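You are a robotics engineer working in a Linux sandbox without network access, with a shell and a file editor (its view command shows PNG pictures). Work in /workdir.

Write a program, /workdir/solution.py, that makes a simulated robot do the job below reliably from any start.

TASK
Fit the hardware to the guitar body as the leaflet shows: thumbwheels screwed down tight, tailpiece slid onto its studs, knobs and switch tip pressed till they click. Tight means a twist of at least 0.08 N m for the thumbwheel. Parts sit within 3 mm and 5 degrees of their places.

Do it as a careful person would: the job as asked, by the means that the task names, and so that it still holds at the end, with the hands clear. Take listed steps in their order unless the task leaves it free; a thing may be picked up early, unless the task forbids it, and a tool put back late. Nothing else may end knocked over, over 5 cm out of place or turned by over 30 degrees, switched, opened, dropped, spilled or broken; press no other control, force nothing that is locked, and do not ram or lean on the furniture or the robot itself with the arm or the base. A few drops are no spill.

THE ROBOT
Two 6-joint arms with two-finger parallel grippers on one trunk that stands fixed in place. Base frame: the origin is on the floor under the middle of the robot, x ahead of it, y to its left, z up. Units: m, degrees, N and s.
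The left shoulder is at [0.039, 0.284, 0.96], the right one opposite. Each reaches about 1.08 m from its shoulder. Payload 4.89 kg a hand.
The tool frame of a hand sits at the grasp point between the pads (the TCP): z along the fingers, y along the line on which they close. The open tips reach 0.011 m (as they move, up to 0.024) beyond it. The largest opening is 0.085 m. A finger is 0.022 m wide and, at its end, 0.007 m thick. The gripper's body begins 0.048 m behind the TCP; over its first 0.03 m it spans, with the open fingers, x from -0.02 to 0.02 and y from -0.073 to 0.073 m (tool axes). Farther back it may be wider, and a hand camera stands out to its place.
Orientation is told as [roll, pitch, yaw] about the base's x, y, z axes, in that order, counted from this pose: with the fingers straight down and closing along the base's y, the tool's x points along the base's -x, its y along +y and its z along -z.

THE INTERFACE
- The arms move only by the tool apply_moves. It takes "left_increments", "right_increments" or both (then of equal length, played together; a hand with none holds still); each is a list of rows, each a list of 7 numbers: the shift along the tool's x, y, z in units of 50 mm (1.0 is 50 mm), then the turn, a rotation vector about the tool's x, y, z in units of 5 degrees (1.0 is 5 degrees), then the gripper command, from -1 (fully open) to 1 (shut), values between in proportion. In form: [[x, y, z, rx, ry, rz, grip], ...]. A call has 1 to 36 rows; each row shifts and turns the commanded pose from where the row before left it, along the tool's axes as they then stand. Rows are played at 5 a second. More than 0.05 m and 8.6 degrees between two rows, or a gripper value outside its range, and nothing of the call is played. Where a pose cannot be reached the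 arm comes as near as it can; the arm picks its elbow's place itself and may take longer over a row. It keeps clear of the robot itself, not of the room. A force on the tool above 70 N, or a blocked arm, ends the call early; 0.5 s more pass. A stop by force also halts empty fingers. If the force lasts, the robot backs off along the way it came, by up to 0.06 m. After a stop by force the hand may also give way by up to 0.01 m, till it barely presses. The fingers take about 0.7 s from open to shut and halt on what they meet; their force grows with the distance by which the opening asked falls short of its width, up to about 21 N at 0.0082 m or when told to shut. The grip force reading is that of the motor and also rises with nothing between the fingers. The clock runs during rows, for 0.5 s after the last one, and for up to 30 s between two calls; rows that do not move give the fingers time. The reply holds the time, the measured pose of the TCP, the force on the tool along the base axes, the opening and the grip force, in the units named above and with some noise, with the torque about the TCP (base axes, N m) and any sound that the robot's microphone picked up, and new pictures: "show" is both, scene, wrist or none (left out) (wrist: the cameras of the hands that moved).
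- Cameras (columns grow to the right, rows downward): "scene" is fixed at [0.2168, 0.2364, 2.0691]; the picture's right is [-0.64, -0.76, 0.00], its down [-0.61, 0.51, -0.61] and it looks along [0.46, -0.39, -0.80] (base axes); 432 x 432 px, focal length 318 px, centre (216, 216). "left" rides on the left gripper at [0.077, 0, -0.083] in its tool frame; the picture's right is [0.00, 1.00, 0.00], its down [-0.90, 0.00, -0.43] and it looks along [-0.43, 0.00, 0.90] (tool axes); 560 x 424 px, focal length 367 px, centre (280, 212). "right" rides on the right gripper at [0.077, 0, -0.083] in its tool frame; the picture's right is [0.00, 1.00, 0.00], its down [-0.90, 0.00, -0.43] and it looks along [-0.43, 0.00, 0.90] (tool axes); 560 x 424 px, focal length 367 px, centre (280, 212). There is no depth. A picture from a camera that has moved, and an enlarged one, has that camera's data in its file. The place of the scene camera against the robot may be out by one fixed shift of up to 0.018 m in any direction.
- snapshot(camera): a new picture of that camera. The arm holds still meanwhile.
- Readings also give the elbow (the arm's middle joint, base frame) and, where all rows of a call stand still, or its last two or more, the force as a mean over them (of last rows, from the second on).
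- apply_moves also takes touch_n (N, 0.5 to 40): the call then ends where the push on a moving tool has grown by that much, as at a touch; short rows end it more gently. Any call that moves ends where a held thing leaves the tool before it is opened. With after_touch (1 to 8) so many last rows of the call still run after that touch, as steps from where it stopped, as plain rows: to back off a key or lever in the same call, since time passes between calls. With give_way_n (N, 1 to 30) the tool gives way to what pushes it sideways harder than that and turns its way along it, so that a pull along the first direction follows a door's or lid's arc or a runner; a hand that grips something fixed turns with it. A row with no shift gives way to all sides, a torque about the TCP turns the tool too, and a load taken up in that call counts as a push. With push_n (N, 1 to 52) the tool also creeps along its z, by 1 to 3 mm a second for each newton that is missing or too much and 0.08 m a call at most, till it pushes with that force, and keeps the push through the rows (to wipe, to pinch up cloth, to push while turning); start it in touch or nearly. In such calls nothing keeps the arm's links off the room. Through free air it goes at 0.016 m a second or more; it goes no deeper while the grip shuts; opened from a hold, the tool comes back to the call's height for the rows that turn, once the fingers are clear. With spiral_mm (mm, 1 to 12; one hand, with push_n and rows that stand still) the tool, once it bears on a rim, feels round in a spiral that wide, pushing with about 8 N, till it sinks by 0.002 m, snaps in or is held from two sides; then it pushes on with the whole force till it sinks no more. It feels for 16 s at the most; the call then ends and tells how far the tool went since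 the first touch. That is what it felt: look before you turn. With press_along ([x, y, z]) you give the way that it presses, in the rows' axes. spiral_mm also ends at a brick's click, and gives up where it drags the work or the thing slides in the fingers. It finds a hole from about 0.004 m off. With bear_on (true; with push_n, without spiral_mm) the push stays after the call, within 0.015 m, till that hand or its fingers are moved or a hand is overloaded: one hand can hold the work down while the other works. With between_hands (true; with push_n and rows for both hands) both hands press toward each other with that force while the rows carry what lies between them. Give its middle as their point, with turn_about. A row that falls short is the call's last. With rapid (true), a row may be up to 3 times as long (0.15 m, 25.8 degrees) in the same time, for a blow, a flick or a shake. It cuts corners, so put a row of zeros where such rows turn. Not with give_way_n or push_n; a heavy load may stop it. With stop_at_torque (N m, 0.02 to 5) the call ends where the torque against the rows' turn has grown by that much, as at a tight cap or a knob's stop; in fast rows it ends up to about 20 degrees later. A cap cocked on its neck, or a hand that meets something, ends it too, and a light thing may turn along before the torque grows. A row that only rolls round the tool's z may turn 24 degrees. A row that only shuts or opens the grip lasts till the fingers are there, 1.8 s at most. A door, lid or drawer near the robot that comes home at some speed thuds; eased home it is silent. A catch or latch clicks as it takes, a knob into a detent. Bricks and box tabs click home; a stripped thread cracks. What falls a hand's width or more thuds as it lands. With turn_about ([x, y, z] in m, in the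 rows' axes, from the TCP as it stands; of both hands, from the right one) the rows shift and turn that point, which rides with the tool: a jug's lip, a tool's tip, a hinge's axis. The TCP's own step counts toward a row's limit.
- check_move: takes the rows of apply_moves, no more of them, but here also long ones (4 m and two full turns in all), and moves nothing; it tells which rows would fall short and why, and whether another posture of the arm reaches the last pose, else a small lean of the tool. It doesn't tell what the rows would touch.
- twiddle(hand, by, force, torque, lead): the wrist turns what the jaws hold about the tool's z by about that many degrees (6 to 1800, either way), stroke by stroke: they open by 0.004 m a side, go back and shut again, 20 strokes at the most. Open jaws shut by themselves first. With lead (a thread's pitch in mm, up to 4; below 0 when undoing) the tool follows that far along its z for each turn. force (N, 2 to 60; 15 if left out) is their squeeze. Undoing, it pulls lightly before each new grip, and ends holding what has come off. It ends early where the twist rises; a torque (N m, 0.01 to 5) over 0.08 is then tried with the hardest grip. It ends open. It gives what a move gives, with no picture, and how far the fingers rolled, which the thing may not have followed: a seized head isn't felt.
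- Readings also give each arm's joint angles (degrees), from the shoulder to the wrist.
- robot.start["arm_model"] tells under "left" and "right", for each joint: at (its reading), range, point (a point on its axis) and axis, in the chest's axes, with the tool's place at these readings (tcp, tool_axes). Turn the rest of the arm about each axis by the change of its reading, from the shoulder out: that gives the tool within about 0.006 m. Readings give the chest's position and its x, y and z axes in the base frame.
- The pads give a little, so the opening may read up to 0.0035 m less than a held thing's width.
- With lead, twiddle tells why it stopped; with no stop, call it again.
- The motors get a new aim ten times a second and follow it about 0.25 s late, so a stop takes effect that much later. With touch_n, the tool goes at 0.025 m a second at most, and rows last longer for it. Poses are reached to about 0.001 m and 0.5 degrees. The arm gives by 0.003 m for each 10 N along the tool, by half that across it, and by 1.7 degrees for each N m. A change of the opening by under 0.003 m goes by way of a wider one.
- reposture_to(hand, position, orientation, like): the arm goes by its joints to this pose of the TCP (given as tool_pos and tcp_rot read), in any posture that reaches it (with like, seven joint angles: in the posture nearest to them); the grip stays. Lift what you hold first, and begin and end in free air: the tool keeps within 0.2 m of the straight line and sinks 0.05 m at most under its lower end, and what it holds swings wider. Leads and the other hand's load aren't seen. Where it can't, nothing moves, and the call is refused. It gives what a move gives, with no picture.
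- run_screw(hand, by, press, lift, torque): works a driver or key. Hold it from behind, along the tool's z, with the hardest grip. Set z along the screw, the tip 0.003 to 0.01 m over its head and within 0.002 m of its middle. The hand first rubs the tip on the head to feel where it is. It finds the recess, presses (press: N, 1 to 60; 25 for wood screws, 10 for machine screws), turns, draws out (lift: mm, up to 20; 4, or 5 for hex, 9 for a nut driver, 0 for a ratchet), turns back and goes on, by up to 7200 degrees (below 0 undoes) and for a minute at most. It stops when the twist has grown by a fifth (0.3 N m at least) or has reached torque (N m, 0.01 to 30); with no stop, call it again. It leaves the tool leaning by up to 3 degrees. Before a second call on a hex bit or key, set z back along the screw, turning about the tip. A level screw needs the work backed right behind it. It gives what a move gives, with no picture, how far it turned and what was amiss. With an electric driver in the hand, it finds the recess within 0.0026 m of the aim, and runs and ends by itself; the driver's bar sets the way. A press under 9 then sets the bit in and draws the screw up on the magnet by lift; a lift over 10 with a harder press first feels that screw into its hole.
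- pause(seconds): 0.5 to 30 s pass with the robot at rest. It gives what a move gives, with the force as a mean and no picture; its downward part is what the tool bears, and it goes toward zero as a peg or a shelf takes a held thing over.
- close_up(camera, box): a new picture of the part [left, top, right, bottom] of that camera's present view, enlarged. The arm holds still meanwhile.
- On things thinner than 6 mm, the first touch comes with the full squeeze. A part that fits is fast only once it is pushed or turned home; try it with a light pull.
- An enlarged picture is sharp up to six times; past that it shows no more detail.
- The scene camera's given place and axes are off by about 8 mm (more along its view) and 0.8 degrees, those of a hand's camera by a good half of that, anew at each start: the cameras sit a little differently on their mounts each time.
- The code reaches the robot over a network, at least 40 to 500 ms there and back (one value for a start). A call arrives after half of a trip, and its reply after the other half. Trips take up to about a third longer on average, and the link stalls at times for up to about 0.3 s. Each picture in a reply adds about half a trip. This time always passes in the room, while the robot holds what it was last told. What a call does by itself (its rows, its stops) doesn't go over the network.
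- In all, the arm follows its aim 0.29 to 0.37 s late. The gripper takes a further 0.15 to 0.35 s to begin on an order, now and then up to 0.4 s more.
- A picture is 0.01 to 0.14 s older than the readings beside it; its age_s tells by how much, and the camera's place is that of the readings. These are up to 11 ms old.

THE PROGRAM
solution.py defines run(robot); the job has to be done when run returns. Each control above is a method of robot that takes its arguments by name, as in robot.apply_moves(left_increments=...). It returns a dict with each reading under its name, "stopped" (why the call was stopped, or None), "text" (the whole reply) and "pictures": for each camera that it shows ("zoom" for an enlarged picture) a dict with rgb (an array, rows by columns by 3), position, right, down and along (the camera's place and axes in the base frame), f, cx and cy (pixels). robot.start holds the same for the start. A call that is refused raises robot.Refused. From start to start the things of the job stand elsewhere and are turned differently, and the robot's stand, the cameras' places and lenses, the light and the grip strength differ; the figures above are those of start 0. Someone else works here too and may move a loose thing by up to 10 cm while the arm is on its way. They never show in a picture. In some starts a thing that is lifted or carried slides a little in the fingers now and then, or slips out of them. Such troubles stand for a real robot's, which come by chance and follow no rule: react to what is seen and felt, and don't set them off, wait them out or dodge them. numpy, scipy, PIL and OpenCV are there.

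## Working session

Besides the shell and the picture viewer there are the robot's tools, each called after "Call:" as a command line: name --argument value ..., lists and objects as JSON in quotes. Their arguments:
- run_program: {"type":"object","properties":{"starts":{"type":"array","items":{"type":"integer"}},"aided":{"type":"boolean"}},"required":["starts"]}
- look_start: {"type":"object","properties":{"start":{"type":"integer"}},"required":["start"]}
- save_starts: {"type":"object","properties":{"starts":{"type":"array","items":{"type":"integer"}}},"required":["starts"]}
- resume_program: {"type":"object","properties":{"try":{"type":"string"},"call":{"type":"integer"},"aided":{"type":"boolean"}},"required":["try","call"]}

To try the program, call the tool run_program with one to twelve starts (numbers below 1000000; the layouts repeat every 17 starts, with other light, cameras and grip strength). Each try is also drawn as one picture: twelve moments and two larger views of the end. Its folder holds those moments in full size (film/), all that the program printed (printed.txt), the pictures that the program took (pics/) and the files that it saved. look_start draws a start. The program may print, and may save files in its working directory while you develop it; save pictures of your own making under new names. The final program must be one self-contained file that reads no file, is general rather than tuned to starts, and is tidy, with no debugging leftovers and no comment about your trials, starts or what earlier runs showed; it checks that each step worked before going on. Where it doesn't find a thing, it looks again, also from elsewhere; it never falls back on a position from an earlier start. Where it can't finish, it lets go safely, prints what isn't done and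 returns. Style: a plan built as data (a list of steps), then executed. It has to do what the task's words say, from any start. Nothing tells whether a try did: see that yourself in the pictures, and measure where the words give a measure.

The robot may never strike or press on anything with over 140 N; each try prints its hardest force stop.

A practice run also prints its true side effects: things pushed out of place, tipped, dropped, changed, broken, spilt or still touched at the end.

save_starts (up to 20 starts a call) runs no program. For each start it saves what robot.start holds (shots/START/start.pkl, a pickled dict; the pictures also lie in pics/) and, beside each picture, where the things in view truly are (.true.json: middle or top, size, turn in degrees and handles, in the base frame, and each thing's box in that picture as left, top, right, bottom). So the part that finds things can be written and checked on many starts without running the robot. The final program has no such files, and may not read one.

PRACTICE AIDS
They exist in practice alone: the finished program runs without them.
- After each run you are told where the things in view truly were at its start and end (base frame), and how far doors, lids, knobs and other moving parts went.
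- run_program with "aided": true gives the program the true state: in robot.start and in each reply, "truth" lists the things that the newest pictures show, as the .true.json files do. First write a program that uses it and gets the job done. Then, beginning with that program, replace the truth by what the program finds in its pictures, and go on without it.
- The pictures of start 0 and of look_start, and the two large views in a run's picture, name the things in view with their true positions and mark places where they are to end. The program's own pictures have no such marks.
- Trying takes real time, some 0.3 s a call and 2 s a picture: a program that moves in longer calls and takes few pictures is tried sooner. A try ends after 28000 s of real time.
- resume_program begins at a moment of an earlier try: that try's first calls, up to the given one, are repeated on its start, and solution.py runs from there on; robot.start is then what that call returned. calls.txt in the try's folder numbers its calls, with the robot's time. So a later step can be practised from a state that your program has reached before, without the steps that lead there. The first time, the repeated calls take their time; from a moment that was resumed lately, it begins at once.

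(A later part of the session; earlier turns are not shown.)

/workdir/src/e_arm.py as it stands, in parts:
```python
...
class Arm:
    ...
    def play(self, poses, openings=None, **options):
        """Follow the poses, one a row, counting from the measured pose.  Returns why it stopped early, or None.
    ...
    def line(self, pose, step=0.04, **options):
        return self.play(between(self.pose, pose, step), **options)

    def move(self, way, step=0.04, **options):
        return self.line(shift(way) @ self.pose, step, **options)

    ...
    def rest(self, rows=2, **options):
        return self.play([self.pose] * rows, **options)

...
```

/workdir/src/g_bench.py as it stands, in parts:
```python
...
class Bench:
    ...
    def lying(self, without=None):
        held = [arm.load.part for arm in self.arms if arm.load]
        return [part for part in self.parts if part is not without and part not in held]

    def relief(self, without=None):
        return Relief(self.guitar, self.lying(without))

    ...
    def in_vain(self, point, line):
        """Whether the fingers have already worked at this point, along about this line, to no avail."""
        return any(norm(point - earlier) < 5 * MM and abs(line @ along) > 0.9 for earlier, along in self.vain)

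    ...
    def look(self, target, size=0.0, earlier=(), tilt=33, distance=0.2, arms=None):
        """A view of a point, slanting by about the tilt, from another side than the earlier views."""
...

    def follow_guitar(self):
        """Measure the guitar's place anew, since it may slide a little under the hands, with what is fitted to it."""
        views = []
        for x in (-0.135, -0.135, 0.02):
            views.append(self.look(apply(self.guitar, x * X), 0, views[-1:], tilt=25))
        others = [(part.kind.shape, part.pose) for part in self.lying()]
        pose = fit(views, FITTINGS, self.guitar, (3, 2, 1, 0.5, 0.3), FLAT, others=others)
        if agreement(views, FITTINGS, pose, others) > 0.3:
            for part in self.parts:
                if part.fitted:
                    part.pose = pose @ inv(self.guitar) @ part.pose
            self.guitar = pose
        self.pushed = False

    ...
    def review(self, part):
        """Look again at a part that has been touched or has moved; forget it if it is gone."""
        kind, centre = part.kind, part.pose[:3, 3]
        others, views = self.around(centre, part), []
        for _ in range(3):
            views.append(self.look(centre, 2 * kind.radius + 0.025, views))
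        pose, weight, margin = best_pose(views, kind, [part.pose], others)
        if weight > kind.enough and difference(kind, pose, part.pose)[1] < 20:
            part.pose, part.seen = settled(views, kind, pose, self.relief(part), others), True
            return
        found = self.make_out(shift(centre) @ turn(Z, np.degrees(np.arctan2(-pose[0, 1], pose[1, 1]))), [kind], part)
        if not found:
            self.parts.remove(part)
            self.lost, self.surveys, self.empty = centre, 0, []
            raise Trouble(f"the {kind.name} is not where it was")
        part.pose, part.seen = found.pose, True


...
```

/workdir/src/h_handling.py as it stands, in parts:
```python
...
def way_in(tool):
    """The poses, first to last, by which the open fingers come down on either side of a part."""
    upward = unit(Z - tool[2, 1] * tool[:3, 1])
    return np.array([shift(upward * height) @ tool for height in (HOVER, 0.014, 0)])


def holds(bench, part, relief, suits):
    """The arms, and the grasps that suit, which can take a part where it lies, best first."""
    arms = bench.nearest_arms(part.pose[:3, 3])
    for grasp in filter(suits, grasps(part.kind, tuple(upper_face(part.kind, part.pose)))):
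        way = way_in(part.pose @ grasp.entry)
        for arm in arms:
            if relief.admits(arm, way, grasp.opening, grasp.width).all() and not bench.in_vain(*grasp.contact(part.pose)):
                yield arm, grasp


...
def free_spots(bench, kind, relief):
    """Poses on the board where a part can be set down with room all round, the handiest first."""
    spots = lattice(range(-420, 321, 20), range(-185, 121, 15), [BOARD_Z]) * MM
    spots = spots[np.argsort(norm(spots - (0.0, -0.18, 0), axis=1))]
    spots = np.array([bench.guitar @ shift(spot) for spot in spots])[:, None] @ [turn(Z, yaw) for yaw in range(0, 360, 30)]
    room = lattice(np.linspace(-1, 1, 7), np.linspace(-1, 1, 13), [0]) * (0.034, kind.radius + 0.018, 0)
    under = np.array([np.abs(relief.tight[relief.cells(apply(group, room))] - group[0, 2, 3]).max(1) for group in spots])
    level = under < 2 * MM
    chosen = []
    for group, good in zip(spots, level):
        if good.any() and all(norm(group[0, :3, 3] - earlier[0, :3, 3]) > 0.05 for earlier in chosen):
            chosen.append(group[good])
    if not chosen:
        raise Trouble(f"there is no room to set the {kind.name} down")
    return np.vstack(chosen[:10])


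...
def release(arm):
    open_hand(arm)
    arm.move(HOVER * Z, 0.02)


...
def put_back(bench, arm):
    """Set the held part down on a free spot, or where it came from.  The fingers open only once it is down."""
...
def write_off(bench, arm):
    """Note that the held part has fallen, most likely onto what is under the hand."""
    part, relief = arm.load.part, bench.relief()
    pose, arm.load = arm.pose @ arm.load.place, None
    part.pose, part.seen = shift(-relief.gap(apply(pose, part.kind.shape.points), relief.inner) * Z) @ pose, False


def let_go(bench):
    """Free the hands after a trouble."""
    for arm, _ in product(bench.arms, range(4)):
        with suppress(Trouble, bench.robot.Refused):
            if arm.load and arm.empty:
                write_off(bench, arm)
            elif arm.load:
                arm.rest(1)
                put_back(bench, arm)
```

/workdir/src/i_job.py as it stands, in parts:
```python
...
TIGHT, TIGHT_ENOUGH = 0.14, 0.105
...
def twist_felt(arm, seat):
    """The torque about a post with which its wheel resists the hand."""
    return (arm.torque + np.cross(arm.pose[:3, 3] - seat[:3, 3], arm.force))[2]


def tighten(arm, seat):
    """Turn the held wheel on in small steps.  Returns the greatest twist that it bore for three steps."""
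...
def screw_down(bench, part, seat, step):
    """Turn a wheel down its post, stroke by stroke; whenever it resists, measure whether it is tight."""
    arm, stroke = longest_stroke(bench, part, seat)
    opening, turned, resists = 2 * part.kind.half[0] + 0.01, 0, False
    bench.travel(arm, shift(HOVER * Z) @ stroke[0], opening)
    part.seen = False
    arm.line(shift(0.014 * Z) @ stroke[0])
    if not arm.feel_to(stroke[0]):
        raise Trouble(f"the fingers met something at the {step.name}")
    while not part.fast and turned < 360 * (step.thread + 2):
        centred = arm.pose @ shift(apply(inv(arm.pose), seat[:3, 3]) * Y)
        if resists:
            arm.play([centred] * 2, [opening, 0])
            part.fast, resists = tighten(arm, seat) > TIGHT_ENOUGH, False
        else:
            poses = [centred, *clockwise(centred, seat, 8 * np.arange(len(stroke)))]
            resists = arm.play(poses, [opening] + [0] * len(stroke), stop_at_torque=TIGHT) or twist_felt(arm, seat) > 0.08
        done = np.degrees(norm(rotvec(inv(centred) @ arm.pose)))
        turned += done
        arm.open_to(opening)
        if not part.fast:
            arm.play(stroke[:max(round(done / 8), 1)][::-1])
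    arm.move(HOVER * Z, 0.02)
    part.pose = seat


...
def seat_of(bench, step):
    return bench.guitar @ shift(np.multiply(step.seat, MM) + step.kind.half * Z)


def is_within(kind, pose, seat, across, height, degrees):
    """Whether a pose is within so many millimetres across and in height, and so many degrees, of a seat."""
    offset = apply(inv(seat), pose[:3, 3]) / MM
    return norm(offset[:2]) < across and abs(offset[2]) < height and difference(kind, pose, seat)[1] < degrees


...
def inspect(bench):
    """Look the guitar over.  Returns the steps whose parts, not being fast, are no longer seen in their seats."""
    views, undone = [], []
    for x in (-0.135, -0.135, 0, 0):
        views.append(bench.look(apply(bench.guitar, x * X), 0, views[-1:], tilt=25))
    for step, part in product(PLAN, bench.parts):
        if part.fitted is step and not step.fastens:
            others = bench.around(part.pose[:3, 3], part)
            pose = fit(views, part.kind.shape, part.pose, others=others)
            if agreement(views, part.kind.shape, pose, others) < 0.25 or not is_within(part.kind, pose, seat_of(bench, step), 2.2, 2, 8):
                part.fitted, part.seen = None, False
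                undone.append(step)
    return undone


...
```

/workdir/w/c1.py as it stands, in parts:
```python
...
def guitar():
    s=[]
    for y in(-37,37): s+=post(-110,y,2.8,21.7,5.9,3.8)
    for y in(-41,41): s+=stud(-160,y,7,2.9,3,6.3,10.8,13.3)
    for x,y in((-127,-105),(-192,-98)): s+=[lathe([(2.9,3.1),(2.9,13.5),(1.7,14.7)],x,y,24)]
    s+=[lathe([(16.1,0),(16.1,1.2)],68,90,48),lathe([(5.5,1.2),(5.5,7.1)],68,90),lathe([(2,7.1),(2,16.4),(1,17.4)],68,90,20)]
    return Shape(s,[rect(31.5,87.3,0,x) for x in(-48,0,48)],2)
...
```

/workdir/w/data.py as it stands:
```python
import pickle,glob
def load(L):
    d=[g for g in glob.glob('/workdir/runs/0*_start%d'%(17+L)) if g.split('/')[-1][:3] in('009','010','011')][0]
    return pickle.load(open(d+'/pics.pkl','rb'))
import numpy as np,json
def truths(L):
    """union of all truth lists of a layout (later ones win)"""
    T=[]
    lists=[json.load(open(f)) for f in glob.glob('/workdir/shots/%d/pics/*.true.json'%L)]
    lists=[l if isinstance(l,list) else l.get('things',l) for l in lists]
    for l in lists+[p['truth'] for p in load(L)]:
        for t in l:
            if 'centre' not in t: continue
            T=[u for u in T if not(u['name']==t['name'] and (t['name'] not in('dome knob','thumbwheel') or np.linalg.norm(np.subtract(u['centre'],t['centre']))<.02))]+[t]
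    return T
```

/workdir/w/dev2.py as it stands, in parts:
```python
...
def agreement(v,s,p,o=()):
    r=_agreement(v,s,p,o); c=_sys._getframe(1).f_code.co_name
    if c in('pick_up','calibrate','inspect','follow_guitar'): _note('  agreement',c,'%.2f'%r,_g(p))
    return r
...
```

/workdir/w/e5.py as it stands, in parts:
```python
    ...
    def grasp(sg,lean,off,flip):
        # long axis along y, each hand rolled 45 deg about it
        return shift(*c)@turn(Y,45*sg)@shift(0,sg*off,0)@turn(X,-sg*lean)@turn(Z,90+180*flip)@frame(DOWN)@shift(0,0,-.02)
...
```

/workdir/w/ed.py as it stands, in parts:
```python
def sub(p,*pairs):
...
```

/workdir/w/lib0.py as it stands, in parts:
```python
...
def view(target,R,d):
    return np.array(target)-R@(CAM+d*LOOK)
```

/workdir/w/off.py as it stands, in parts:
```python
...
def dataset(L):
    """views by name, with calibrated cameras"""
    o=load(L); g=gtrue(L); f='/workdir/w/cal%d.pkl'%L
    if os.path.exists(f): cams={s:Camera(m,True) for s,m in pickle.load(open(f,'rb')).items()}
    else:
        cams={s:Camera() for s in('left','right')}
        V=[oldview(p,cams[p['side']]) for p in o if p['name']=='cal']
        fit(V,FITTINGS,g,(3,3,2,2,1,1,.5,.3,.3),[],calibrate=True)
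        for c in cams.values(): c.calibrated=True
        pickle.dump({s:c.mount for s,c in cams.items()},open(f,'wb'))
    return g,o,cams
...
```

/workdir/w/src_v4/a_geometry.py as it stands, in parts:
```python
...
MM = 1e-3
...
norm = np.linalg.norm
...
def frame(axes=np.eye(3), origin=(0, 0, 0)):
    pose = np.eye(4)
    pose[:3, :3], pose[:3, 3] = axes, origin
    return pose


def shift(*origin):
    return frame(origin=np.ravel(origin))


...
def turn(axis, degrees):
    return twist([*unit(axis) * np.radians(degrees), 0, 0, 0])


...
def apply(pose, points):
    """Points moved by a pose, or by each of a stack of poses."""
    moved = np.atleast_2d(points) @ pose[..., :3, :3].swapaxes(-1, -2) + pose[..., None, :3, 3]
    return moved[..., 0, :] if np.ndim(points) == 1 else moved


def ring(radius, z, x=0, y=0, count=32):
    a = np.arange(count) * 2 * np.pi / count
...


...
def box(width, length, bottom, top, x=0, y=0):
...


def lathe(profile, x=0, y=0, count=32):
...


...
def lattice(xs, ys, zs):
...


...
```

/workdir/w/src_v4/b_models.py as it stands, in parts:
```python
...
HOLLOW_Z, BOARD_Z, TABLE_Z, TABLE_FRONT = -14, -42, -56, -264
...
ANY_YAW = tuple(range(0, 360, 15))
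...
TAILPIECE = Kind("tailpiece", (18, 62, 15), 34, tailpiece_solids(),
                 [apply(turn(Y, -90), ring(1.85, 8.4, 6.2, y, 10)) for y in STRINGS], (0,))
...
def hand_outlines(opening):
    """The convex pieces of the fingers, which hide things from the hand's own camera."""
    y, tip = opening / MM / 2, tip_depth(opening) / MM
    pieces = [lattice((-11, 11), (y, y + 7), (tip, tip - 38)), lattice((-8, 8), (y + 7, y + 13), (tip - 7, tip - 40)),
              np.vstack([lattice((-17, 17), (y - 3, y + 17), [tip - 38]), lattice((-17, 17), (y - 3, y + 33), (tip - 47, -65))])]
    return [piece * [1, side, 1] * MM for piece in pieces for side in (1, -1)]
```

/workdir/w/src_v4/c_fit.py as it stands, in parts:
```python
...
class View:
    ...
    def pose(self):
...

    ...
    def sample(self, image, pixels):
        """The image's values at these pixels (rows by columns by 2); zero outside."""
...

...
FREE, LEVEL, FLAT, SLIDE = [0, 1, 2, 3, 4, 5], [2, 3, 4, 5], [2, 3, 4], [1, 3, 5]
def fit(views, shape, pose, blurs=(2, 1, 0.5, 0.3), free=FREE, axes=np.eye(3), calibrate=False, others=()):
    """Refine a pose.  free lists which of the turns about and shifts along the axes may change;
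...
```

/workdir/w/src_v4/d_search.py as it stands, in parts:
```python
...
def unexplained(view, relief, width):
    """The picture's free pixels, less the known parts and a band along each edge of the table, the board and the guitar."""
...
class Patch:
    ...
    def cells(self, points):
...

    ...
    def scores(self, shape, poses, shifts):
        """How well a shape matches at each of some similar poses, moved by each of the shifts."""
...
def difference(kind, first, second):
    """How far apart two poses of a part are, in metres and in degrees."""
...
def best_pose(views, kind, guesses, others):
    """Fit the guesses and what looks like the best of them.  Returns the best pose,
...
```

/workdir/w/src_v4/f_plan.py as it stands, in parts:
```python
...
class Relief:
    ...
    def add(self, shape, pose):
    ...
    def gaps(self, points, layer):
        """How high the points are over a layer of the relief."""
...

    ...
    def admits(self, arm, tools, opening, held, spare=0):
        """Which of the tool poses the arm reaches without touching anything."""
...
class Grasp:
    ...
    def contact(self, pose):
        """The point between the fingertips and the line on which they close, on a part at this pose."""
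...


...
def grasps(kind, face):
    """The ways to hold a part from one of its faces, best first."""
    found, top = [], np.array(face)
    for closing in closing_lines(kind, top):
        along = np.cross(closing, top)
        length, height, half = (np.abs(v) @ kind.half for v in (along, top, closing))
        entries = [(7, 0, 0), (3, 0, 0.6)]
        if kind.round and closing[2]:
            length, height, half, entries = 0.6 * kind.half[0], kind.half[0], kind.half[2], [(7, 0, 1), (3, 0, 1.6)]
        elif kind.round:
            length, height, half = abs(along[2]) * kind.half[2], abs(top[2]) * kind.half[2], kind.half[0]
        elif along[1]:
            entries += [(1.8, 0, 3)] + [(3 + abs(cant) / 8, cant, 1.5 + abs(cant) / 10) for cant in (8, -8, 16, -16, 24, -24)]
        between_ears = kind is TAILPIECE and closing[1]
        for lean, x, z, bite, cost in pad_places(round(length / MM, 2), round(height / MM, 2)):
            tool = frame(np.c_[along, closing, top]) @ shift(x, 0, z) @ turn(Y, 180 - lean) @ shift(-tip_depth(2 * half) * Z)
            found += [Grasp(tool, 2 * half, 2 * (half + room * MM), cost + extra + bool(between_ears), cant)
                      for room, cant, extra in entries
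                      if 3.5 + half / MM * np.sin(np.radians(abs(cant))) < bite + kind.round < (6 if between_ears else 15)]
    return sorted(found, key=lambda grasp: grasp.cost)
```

```bash
cd /workdir; awk 'length>120{print FILENAME":"FNR":"$0}' src/*.py
```

```text
src/b_models.py:36:    solids += [box(b - a, 89, BOARD_Z, 0, (a + b) / 2) for a, b in ((-267, -63.8), (-32.2, -15.8), (15.8, 32.2), (63.8, 80))]
src/b_models.py:81:WHEEL = Kind("thumbwheel", (21, 21, 7), 24, [lathe([(10.6, 0), (10.6, 7)])], [ring(3.4, 7), ring(3.4, 0)[::-1]], ANY_YAW)
src/b_models.py:146:              np.vstack([lattice((-17, 17), (y - 3, y + 17), [tip - 38]), lattice((-17, 17), (y - 3, y + 33), (tip - 47, -65))])]
src/d_search.py:49:    """The picture's free pixels, less the known parts and a band along each edge of the table, the board and the guitar."""
src/d_search.py:70:        free = view.sample(unexplained(view, relief, (3 if old else 7) * MM), pixels) * np.kron(~hidden, np.ones((3, 3)))
src/d_search.py:89:    places = apply(guitar @ shift(-0.66, TABLE_FRONT * MM - 0.036, 0), np.dstack([*np.indices(size), np.zeros(size)]) * cell)
src/d_search.py:106:            reach = np.hypot(np.maximum(np.abs(c * x + s * y) - width, 0), np.maximum(np.abs(c * y - s * x) - length, 0)) - radius
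src/d_search.py:108:            scores.append(cv2.filter2D(busy, -1, inside / inside.sum() - outside / outside.sum(), borderType=cv2.BORDER_CONSTANT))
src/d_search.py:167:    leans = np.array([turn(Z, yaw * step) @ turn(X, pitch * 2 * step) for yaw, pitch in product((0, -1, 1, -2, 2), repeat=2)])
src/e_arm.py:33:        self.clicks += any(line.startswith("heard") and ("snap" in line or "click" in line) for line in reply["text"].split("\n"))
src/f_plan.py:96:    offsets = [o for o in (0, -8, 8, -14, 14, -20, 20, -28, 28) if abs(o) <= length - 10] if length > 15 else (0, -4, 4, -7, 7)
src/f_plan.py:125:            entries += [(1.8, 0, 3)] + [(3 + abs(cant) / 8, cant, 1.5 + abs(cant) / 10) for cant in (8, -8, 16, -16, 24, -24)]
src/f_plan.py:128:            tool = frame(np.c_[along, closing, top]) @ shift(x, 0, z) @ turn(Y, 180 - lean) @ shift(-tip_depth(2 * half) * Z)
src/f_plan.py:131:                      if 3.5 + half / MM * np.sin(np.radians(abs(cant))) < bite + kind.round < (6 if between_ears else 15)]
src/g_bench.py:178:            own = [self.look(apply(self.guitar, np.add([x, y, BOARD_Z], aside) * MM), tilt=10, distance=0.32, arms=[arm])
src/g_bench.py:252:    return norm((apply(part.pose, part.kind.shape.points) - site[:3, 3])[:, :2], axis=1).min() < 0.011 + 0.006 * (not part.kind.round)
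src/h_handling.py:30:            if relief.admits(arm, way, grasp.opening, grasp.width).all() and not bench.in_vain(*grasp.contact(part.pose)):
src/h_handling.py:52:    spots = np.array([bench.guitar @ shift(spot) for spot in spots])[:, None] @ [turn(Z, yaw) for yaw in range(0, 360, 30)]
src/h_handling.py:54:    under = np.array([np.abs(relief.tight[relief.cells(apply(group, room))] - group[0, 2, 3]).max(1) for group in spots])
src/h_handling.py:70:    poses = [fit([view], kind.shape, arm.pose @ slip @ place, (2, 1, 0.5, 0.3), SLIDE, arm.pose[:3, :3]) for slip in slips]
src/h_handling.py:106:    if agreement(views, kind.shape, pose, others) < 0.27 or np.any(np.greater(difference(kind, pose, part.pose), (2.5 * MM, 5))):
src/h_handling.py:255:        if relief.admits(arm, way_in(tool), grasp.opening, width).all() and not bench.in_vain(*grasp.contact(part.pose)):
src/h_handling.py:289:    """Make, and return, the first of the pushes (point, way, length) that a fingertip has room for, with that force at most."""
src/i_job.py:108:            resists = arm.play(poses, [opening] + [0] * len(stroke), stop_at_torque=TIGHT) or twist_felt(arm, seat) > 0.08
src/i_job.py:242:            if agreement(views, part.kind.shape, pose, others) < 0.25 or not is_within(part.kind, pose, seat_of(bench, step), 2.2, 2, 8):
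```

```bash
cd /workdir; cp -r src w/src_v5; cat > w/e8.py <<'EOF'
import sys; sys.path.insert(0,'/workdir/w')
from ed import sub
sub('src/b_models.py',
('''    solids += [box(b - a, 89, BOARD_Z, 0, (a + b) / 2) for a, b in ((-267''','''    solids += [box(b - a, 89, BOARD_Z, 0, (a + b) / 2)
               for a, b in ((-267'''),
('''[lathe([(10.6, 0), (10.6, 7)])], [ring(3.4, 7), ring(3.4, 0)[::-1]], ANY_YAW)''','''[lathe([(10.6, 0), (10.6, 7)])],
             [ring(3.4, 7), ring(3.4, 0)[::-1]], ANY_YAW)'''),
(('    pieces = [lattice((-11, 11), (y, y + 7)','    return [piece * [1, side'),
'''    link = [lattice((-17, 17), (y - 3, y + 17), [tip - 38]), lattice((-17, 17), (y - 3, y + 33), (tip - 47, -65))]
    pieces = [lattice((-11, 11), (y, y + 7), (tip, tip - 38)), lattice((-8, 8), (y + 7, y + 13), (tip - 7, tip - 40)),
              np.vstack(link)]
'''))
sub('src/d_search.py',
("less the known parts and a band along each edge of the table, the board and the guitar.","less the known parts and a band along each edge of table, board and guitar."),
('''        free = view.sample(unexplained(view, relief, (3 if old else 7) * MM), pixels) * np.kron(~hidden, np.ones((3, 3)))
''','''        free = view.sample(unexplained(view, relief, (3 if old else 7) * MM), pixels)
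        free = free * np.kron(~hidden, np.ones((3, 3)))
'''),
('''    places = apply(guitar @ shift(-0.66, TABLE_FRONT * MM - 0.036, 0), np.dstack([*np.indices(size), np.zeros(size)]) * cell)
''','''    grid = np.dstack([*np.indices(size), np.zeros(size)]) * cell
    places = apply(guitar @ shift(-0.66, TABLE_FRONT * MM - 0.036, 0), grid)
'''),
('''            reach = np.hypot(np.maximum(np.abs(c * x + s * y) - width, 0), np.maximum(np.abs(c * y - s * x) - length, 0)) - radius
''','''            across, along = np.abs(c * x + s * y) - width, np.abs(c * y - s * x) - length
            reach = np.hypot(np.maximum(across, 0), np.maximum(along, 0)) - radius
'''),
('''            scores.append(cv2.filter2D(busy, -1, inside / inside.sum() - outside / outside.sum(), borderType=cv2.BORDER_CONSTANT))
''','''            pattern = inside / inside.sum() - outside / outside.sum()
            scores.append(cv2.filter2D(busy, -1, pattern, borderType=cv2.BORDER_CONSTANT))
'''),
('''turn(X, pitch * 2 * step) for yaw, pitch''','''turn(X, pitch * 2 * step)
                      for yaw, pitch'''))
sub('src/e_arm.py',
('''        self.clicks += any(line.startswith("heard") and ("snap" in line or "click" in line) for line in reply["text"].split("\\n"))
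''','''        sounds = [line for line in reply["text"].split("\\n") if line.startswith("heard")]
        self.clicks += any("snap" in sound or "click" in sound for sound in sounds)
'''))
sub('src/f_plan.py',
('''    offsets = [o for o in (0, -8, 8, -14, 14, -20, 20, -28, 28) if abs(o) <= length - 10] if length > 15 else (0, -4, 4, -7, 7)
''','''    offsets = (0, -4, 4, -7, 7)
    if length > 15:
        offsets = [offset for offset in (0, -8, 8, -14, 14, -20, 20, -28, 28) if abs(offset) <= length - 10]
'''),
('''            entries += [(1.8, 0, 3)] + [(3 + abs(cant)''','''            entries += [(1.8, 0, 3)]
            entries += [(3 + abs(cant)'''),
('''        between_ears = kind is TAILPIECE and closing[1]
''','''        between_ears = kind is TAILPIECE and closing[1]
        side, deepest = frame(np.c_[along, closing, top]), 6 if between_ears else 15
'''),
('''tool = frame(np.c_[along, closing, top]) @ shift(x, 0, z)''','''tool = side @ shift(x, 0, z)'''),
('''< (6 if between_ears else 15)]''','''< deepest]'''))
sub('src/g_bench.py',
('''            own = [self.look(apply(self.guitar, np.add([x, y, BOARD_Z], aside) * MM), tilt=10, distance=0.32, arms=[arm])
                   for x, y in targets]
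''','''            points = apply(self.guitar, np.add([(x, y, BOARD_Z) for x, y in targets], aside) * MM)
            own = [self.look(point, tilt=10, distance=0.32, arms=[arm]) for point in points]
'''),
('''    return norm((apply(part.pose, part.kind.shape.points) - site[:3, 3])[:, :2], axis=1).min() < 0.011 + 0.006 * (not part.kind.round)
''','''    offsets = apply(part.pose, part.kind.shape.points) - site[:3, 3]
    return norm(offsets[:, :2], axis=1).min() < (0.011 if part.kind.round else 0.017)
'''),
('''        pose, weight, margin = best_pose(views, kind, [part.pose], others)''','''        pose, weight, _ = best_pose(views, kind, [part.pose], others)'''))
sub('src/h_handling.py',
('''        way = way_in(part.pose @ grasp.entry)
        for arm in arms:
            if relief.admits(arm, way, grasp.opening, grasp.width).all() and not bench.in_vain(*grasp.contact(part.pose)):
''','''        way, contact = way_in(part.pose @ grasp.entry), grasp.contact(part.pose)
        for arm in arms:
            if relief.admits(arm, way, grasp.opening, grasp.width).all() and not bench.in_vain(*contact):
'''),
('''    spots = np.array([bench.guitar @ shift(spot) for spot in spots])[:, None] @ [turn(Z, yaw) for yaw in range(0, 360, 30)]
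''','''    turns = [turn(Z, yaw) for yaw in range(0, 360, 30)]
    spots = np.array([bench.guitar @ shift(spot) for spot in spots])[:, None] @ turns
'''),
('''    under = np.array([np.abs(relief.tight[relief.cells(apply(group, room))] - group[0, 2, 3]).max(1) for group in spots])
    level = under < 2 * MM
    chosen = []
    for group, good in zip(spots, level):
''','''    chosen = []
    for group in spots:
        good = np.abs(relief.gaps(apply(group, room), relief.tight)).max(1) < 2 * MM
'''),
('''    poses = [fit([view], kind.shape, arm.pose @ slip @ place, (2, 1, 0.5, 0.3), SLIDE, arm.pose[:3, :3]) for slip in slips]''',
'''    poses = [fit([view], kind.shape, arm.pose @ slip @ place, free=SLIDE, axes=arm.pose[:3, :3]) for slip in slips]'''),
('''    if agreement(views, kind.shape, pose, others) < 0.27 or np.any(np.greater(difference(kind, pose, part.pose), (2.5 * MM, 5))):
''','''    moved, turned = difference(kind, pose, part.pose)
    if agreement(views, kind.shape, pose, others) < 0.27 or moved > 2.5 * MM or turned > 5:
'''),
('''        if relief.admits(arm, way_in(tool), grasp.opening, width).all() and not bench.in_vain(*grasp.contact(part.pose)):
''','''        contact = grasp.contact(part.pose)
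        if relief.admits(arm, way_in(tool), grasp.opening, width).all() and not bench.in_vain(*contact):
'''),
('''"""Make, and return, the first of the pushes (point, way, length) that a fingertip has room for, with that force at most."""''',
'''"""Make and return the first of the pushes (point, way, length) that a fingertip has room for, up to a force."""'''),
(('def let_go(bench):',None),
'''def let_go(bench):
    """Free the hands after a trouble.  A part that cannot be put back is lowered onto what is under it."""
    for arm, attempt in product(bench.arms, range(5)):
        with suppress(Trouble, bench.robot.Refused):
            if arm.load and arm.empty:
                write_off(bench, arm)
            elif arm.load and attempt < 3:
                arm.rest(1)
                put_back(bench, arm)
            elif arm.load:
                arm.move(-0.3 * Z, touch_n=3)
                release(arm)
'''))
sub('src/i_job.py',
('''    """Turn a wheel down its post, stroke by stroke; whenever it resists, measure whether it is tight."""
''','''    """Turn a wheel down its post, stroke by stroke; whenever it resists, measure whether it is tight.

    A twist that the fingers cannot raise to TIGHT has to be measured twice running."""
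'''),
('''    opening, turned, resists = 2 * part.kind.half[0] + 0.01, 0, False
''','''    opening, turned, resists, twists = 2 * part.kind.half[0] + 0.01, 0, False, [0]
'''),
('''            part.fast, resists = tighten(arm, seat) > TIGHT_ENOUGH, False
''','''            twists.append(tighten(arm, seat))
            part.fast, resists = twists[-1] > TIGHT or min(twists[-2:]) > TIGHT_ENOUGH, False
            print(f"{step.name}: bears a twist of {twists[-1]:.2f} N m")
'''),
('''            resists = arm.play(poses, [opening] + [0] * len(stroke), stop_at_torque=TIGHT) or twist_felt(arm, seat) > 0.08
''','''            stopped = arm.play(poses, [opening] + [0] * len(stroke), stop_at_torque=TIGHT)
            resists = stopped or twist_felt(arm, seat) > 0.08
'''),
('''            if agreement(views, part.kind.shape, pose, others) < 0.25 or not is_within(part.kind, pose, seat_of(bench, step), 2.2, 2, 8):
''','''            seated = is_within(part.kind, pose, seat_of(bench, step), 2.2, 2, 8)
            if not seated or agreement(views, part.kind.shape, pose, others) < 0.25:
'''))
# one way of looking the guitar over
sub('src/g_bench.py',
(('    def follow_guitar(self):','        others = [(part.kind.shape, part.pose) for part in self.lying()]'),
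'''    def look_over(self):
        """Views of all the places on the guitar."""
        views = []
        for x in (-0.135, -0.135, 0, 0):
            views.append(self.look(apply(self.guitar, x * X), 0, views[-1:], tilt=25))
        return views

    def follow_guitar(self):
        """Measure the guitar's place anew, since it may slide a little under the hands, with what is fitted to it."""
        views = self.look_over()
'''))
sub('src/i_job.py',
('''    views, undone = [], []
    for x in (-0.135, -0.135, 0, 0):
        views.append(bench.look(apply(bench.guitar, x * X), 0, views[-1:], tilt=25))
''','''    views, undone = bench.look_over(), []
'''))
EOF
python w/e8.py; awk 'length>120{print FILENAME":"FNR":"$0}' src/*.py; w/build.sh final; cat w/p1.py | head -30; cat w/off.py | head -30
```

```text
1904 solution.py
from off import *
st=pickle.load(open('/workdir/shots/0/start.pkl','rb'))
class Rb: start=st; Refused=KeyError
def gd(G): return 'c%.1f %s%slean%.0f op%.0f off%.0f'%(G.cost,'cant%d '%G.cant if G.cant else '','END ' if G.width>.05 else '',min(angle(G.tool[:3,2],a) for a in(X,-X,Z,-Z)),(G.opening-G.width)*500,apply(G.tool,.02*Z)[1]*1e3)
class Done(Exception): pass
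log=[]
def pick_up(bench,arm,part,grasp): log.append(arm.side[0]+' '+gd(grasp)); arm.load=Load(part,grasp,inv(grasp.tool),part.pose)
def set_down(bench,arm,goal): p=arm.load.part; p.pose=goal; p.staged=True; arm.load=None; log.append('stage%s'%(apply(inv(bench.guitar),goal[:3,3])[:2]*1e3).round())
def hand_over(B,part,*pl): log.append('HO %s %s > %s'%(pl[0].side[0],gd(pl[1]),gd(pl[3]))); part.pose=pl[4]; part.staged=True
import off; off.hand_over=hand_over; off.pick_up=pick_up; off.set_down=set_down
def mk(L):
    g=gtrue(L); B=Bench(Rb,[s.kind for s in PLAN]); B.guitar=g; R=Relief(g,[]); B.names={}
    for nm,k,p in gt(L):
        up=p[:3,:3]@upper_face(k,p)
        if angle(up,Z)<5: p=turn_about(p[:3,3],np.cross(up,Z),angle(up,Z))@p
        gap=R.gap(apply(p,k.shape.points),R.inner)
        if abs(gap)<.003: p=shift(-gap*Z)@p
        P=Part(k,p,None); B.parts.append(P); B.names[P]=nm
    return B
if __name__=='__main__':
  for L in map(int,sys.argv[1:]):
    B=mk(L); t=time.time(); out=[]
    for step in PLAN:
        seat=B.guitar@shift(np.multiply(step.seat,MM)+step.kind.half*Z); log.clear()
        part=min([p for p in B.parts if p.kind is step.kind and not p.fitted and (not step.colour or step.colour in B.names[p])],key=lambda p:norm(p.pose[:3,3]-seat[:3,3]))
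        try:
            for i in range(5):
                face=upper_face(part.kind,part.pose)
                if face[2]>.5 and (r:=direct_route(B,part,seat,step)): log.append(r[0].side[0]+' '+gd(r[1])); break
                else: rearrange(B,part)
import sys,os,time,pickle,glob
os.environ['OPENBLAS_NUM_THREADS']='1'
for f in sorted(glob.glob('/workdir/src/*.py')): exec(compile(open(f).read(),f,'exec'))
np.set_printoptions(precision=2,suppress=True,linewidth=200)
cv2.setNumThreads(1)
from data import load,truths
from sheet import sheet
def show(T): return '%s r%s'%((T[:3,3]*1e3).round(1),np.degrees(rotvec(T)).round(1))
def gtrue(L):
    w=max([t for t in truths(L) if t['name']=='thumbwheel'],key=lambda t:t['centre'][1])['centre']
    return shift(round(w[0]+.18,3),round(w[1]+.213,3),.796)@turn(Z,-90)
def oldview(p,cam): return View(p,cam,frame(p['R'],p['p']),p['w'])
_C={}
def dataset(L):
    """views by name, with calibrated cameras"""
    o=load(L); g=gtrue(L); f='/workdir/w/cal%d.pkl'%L
    if os.path.exists(f): cams={s:Camera(m,True) for s,m in pickle.load(open(f,'rb')).items()}
    else:
        cams={s:Camera() for s in('left','right')}
        V=[oldview(p,cams[p['side']]) for p in o if p['name']=='cal']
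        fit(V,FITTINGS,g,(3,3,2,2,1,1,.5,.3,.3),[],calibrate=True)
        for c in cams.values(): c.calibrated=True
        pickle.dump({s:c.mount for s,c in cams.items()},open(f,'wb'))
    return g,o,cams
def draw(v,items,im=None,col=(0,255,0)):
    im=v.rgb.copy() if im is None else im
    for shape,pose in items:
        i=shape.visible(apply(inv(pose),v.eye))
        for x,y in v.project(apply(pose,shape.points[i])).round().astype(int):
            if 0<=x<im.shape[1] and 0<=y<im.shape[0]: im[y,x]=col
```

```bash
cd /workdir/w; sed 's#/workdir/src/#/workdir/w/src_v5/#' off.py > offo.py; sed 's/from off import/from offo import/; s/import off;/import offo as off;/' p1.py > p1o.py; (timeout 250 python p1.py 1 4 15 > o1.txt 2>&1 &  timeout 250 python p1o.py 1 4 15 > o2.txt 2>&1; wait); diff o1.txt o2.txt | cut -c1-200; cut -c1-150 o1.txt | head -14
```

```text
1c1
< 1 [ 0.89 -0.09] 4s stroke l 184 lean 0 stroke l 120 lean 32 
---
> 1 [ 0.89 -0.09] 5s stroke l 184 lean 0 stroke l 120 lean 32 
1 [ 0.89 -0.09] 4s stroke l 184 lean 0 stroke l 120 lean 32 
   tailpiece: HO r c2.0 lean16 op7 off-18 > c1.7 lean0 op7 off20 | l c0.9 lean8 op7 off1
4 [ 0.89 -0.09] 2s stroke l 184 lean 0 stroke l 120 lean 32 
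   tailpiece: HO r c2.6 lean0 op3 off20 > c2.0 lean16 op7 off-18 | l c0.8 lean8 op7 off1
15 [ 0.89 -0.14] 4s stroke r 184 lean 0 stroke r 120 lean 24 
   bridge: r c3.6 cant8 lean0 op4 off-0 | stage[  60. -170.] | r c1.4 lean8 op7 off-1 
   cream pickup: l c0.7 lean0 op7 off0 | stage[-280. -140.] | r c0.8 lean0 op7 off-0
```

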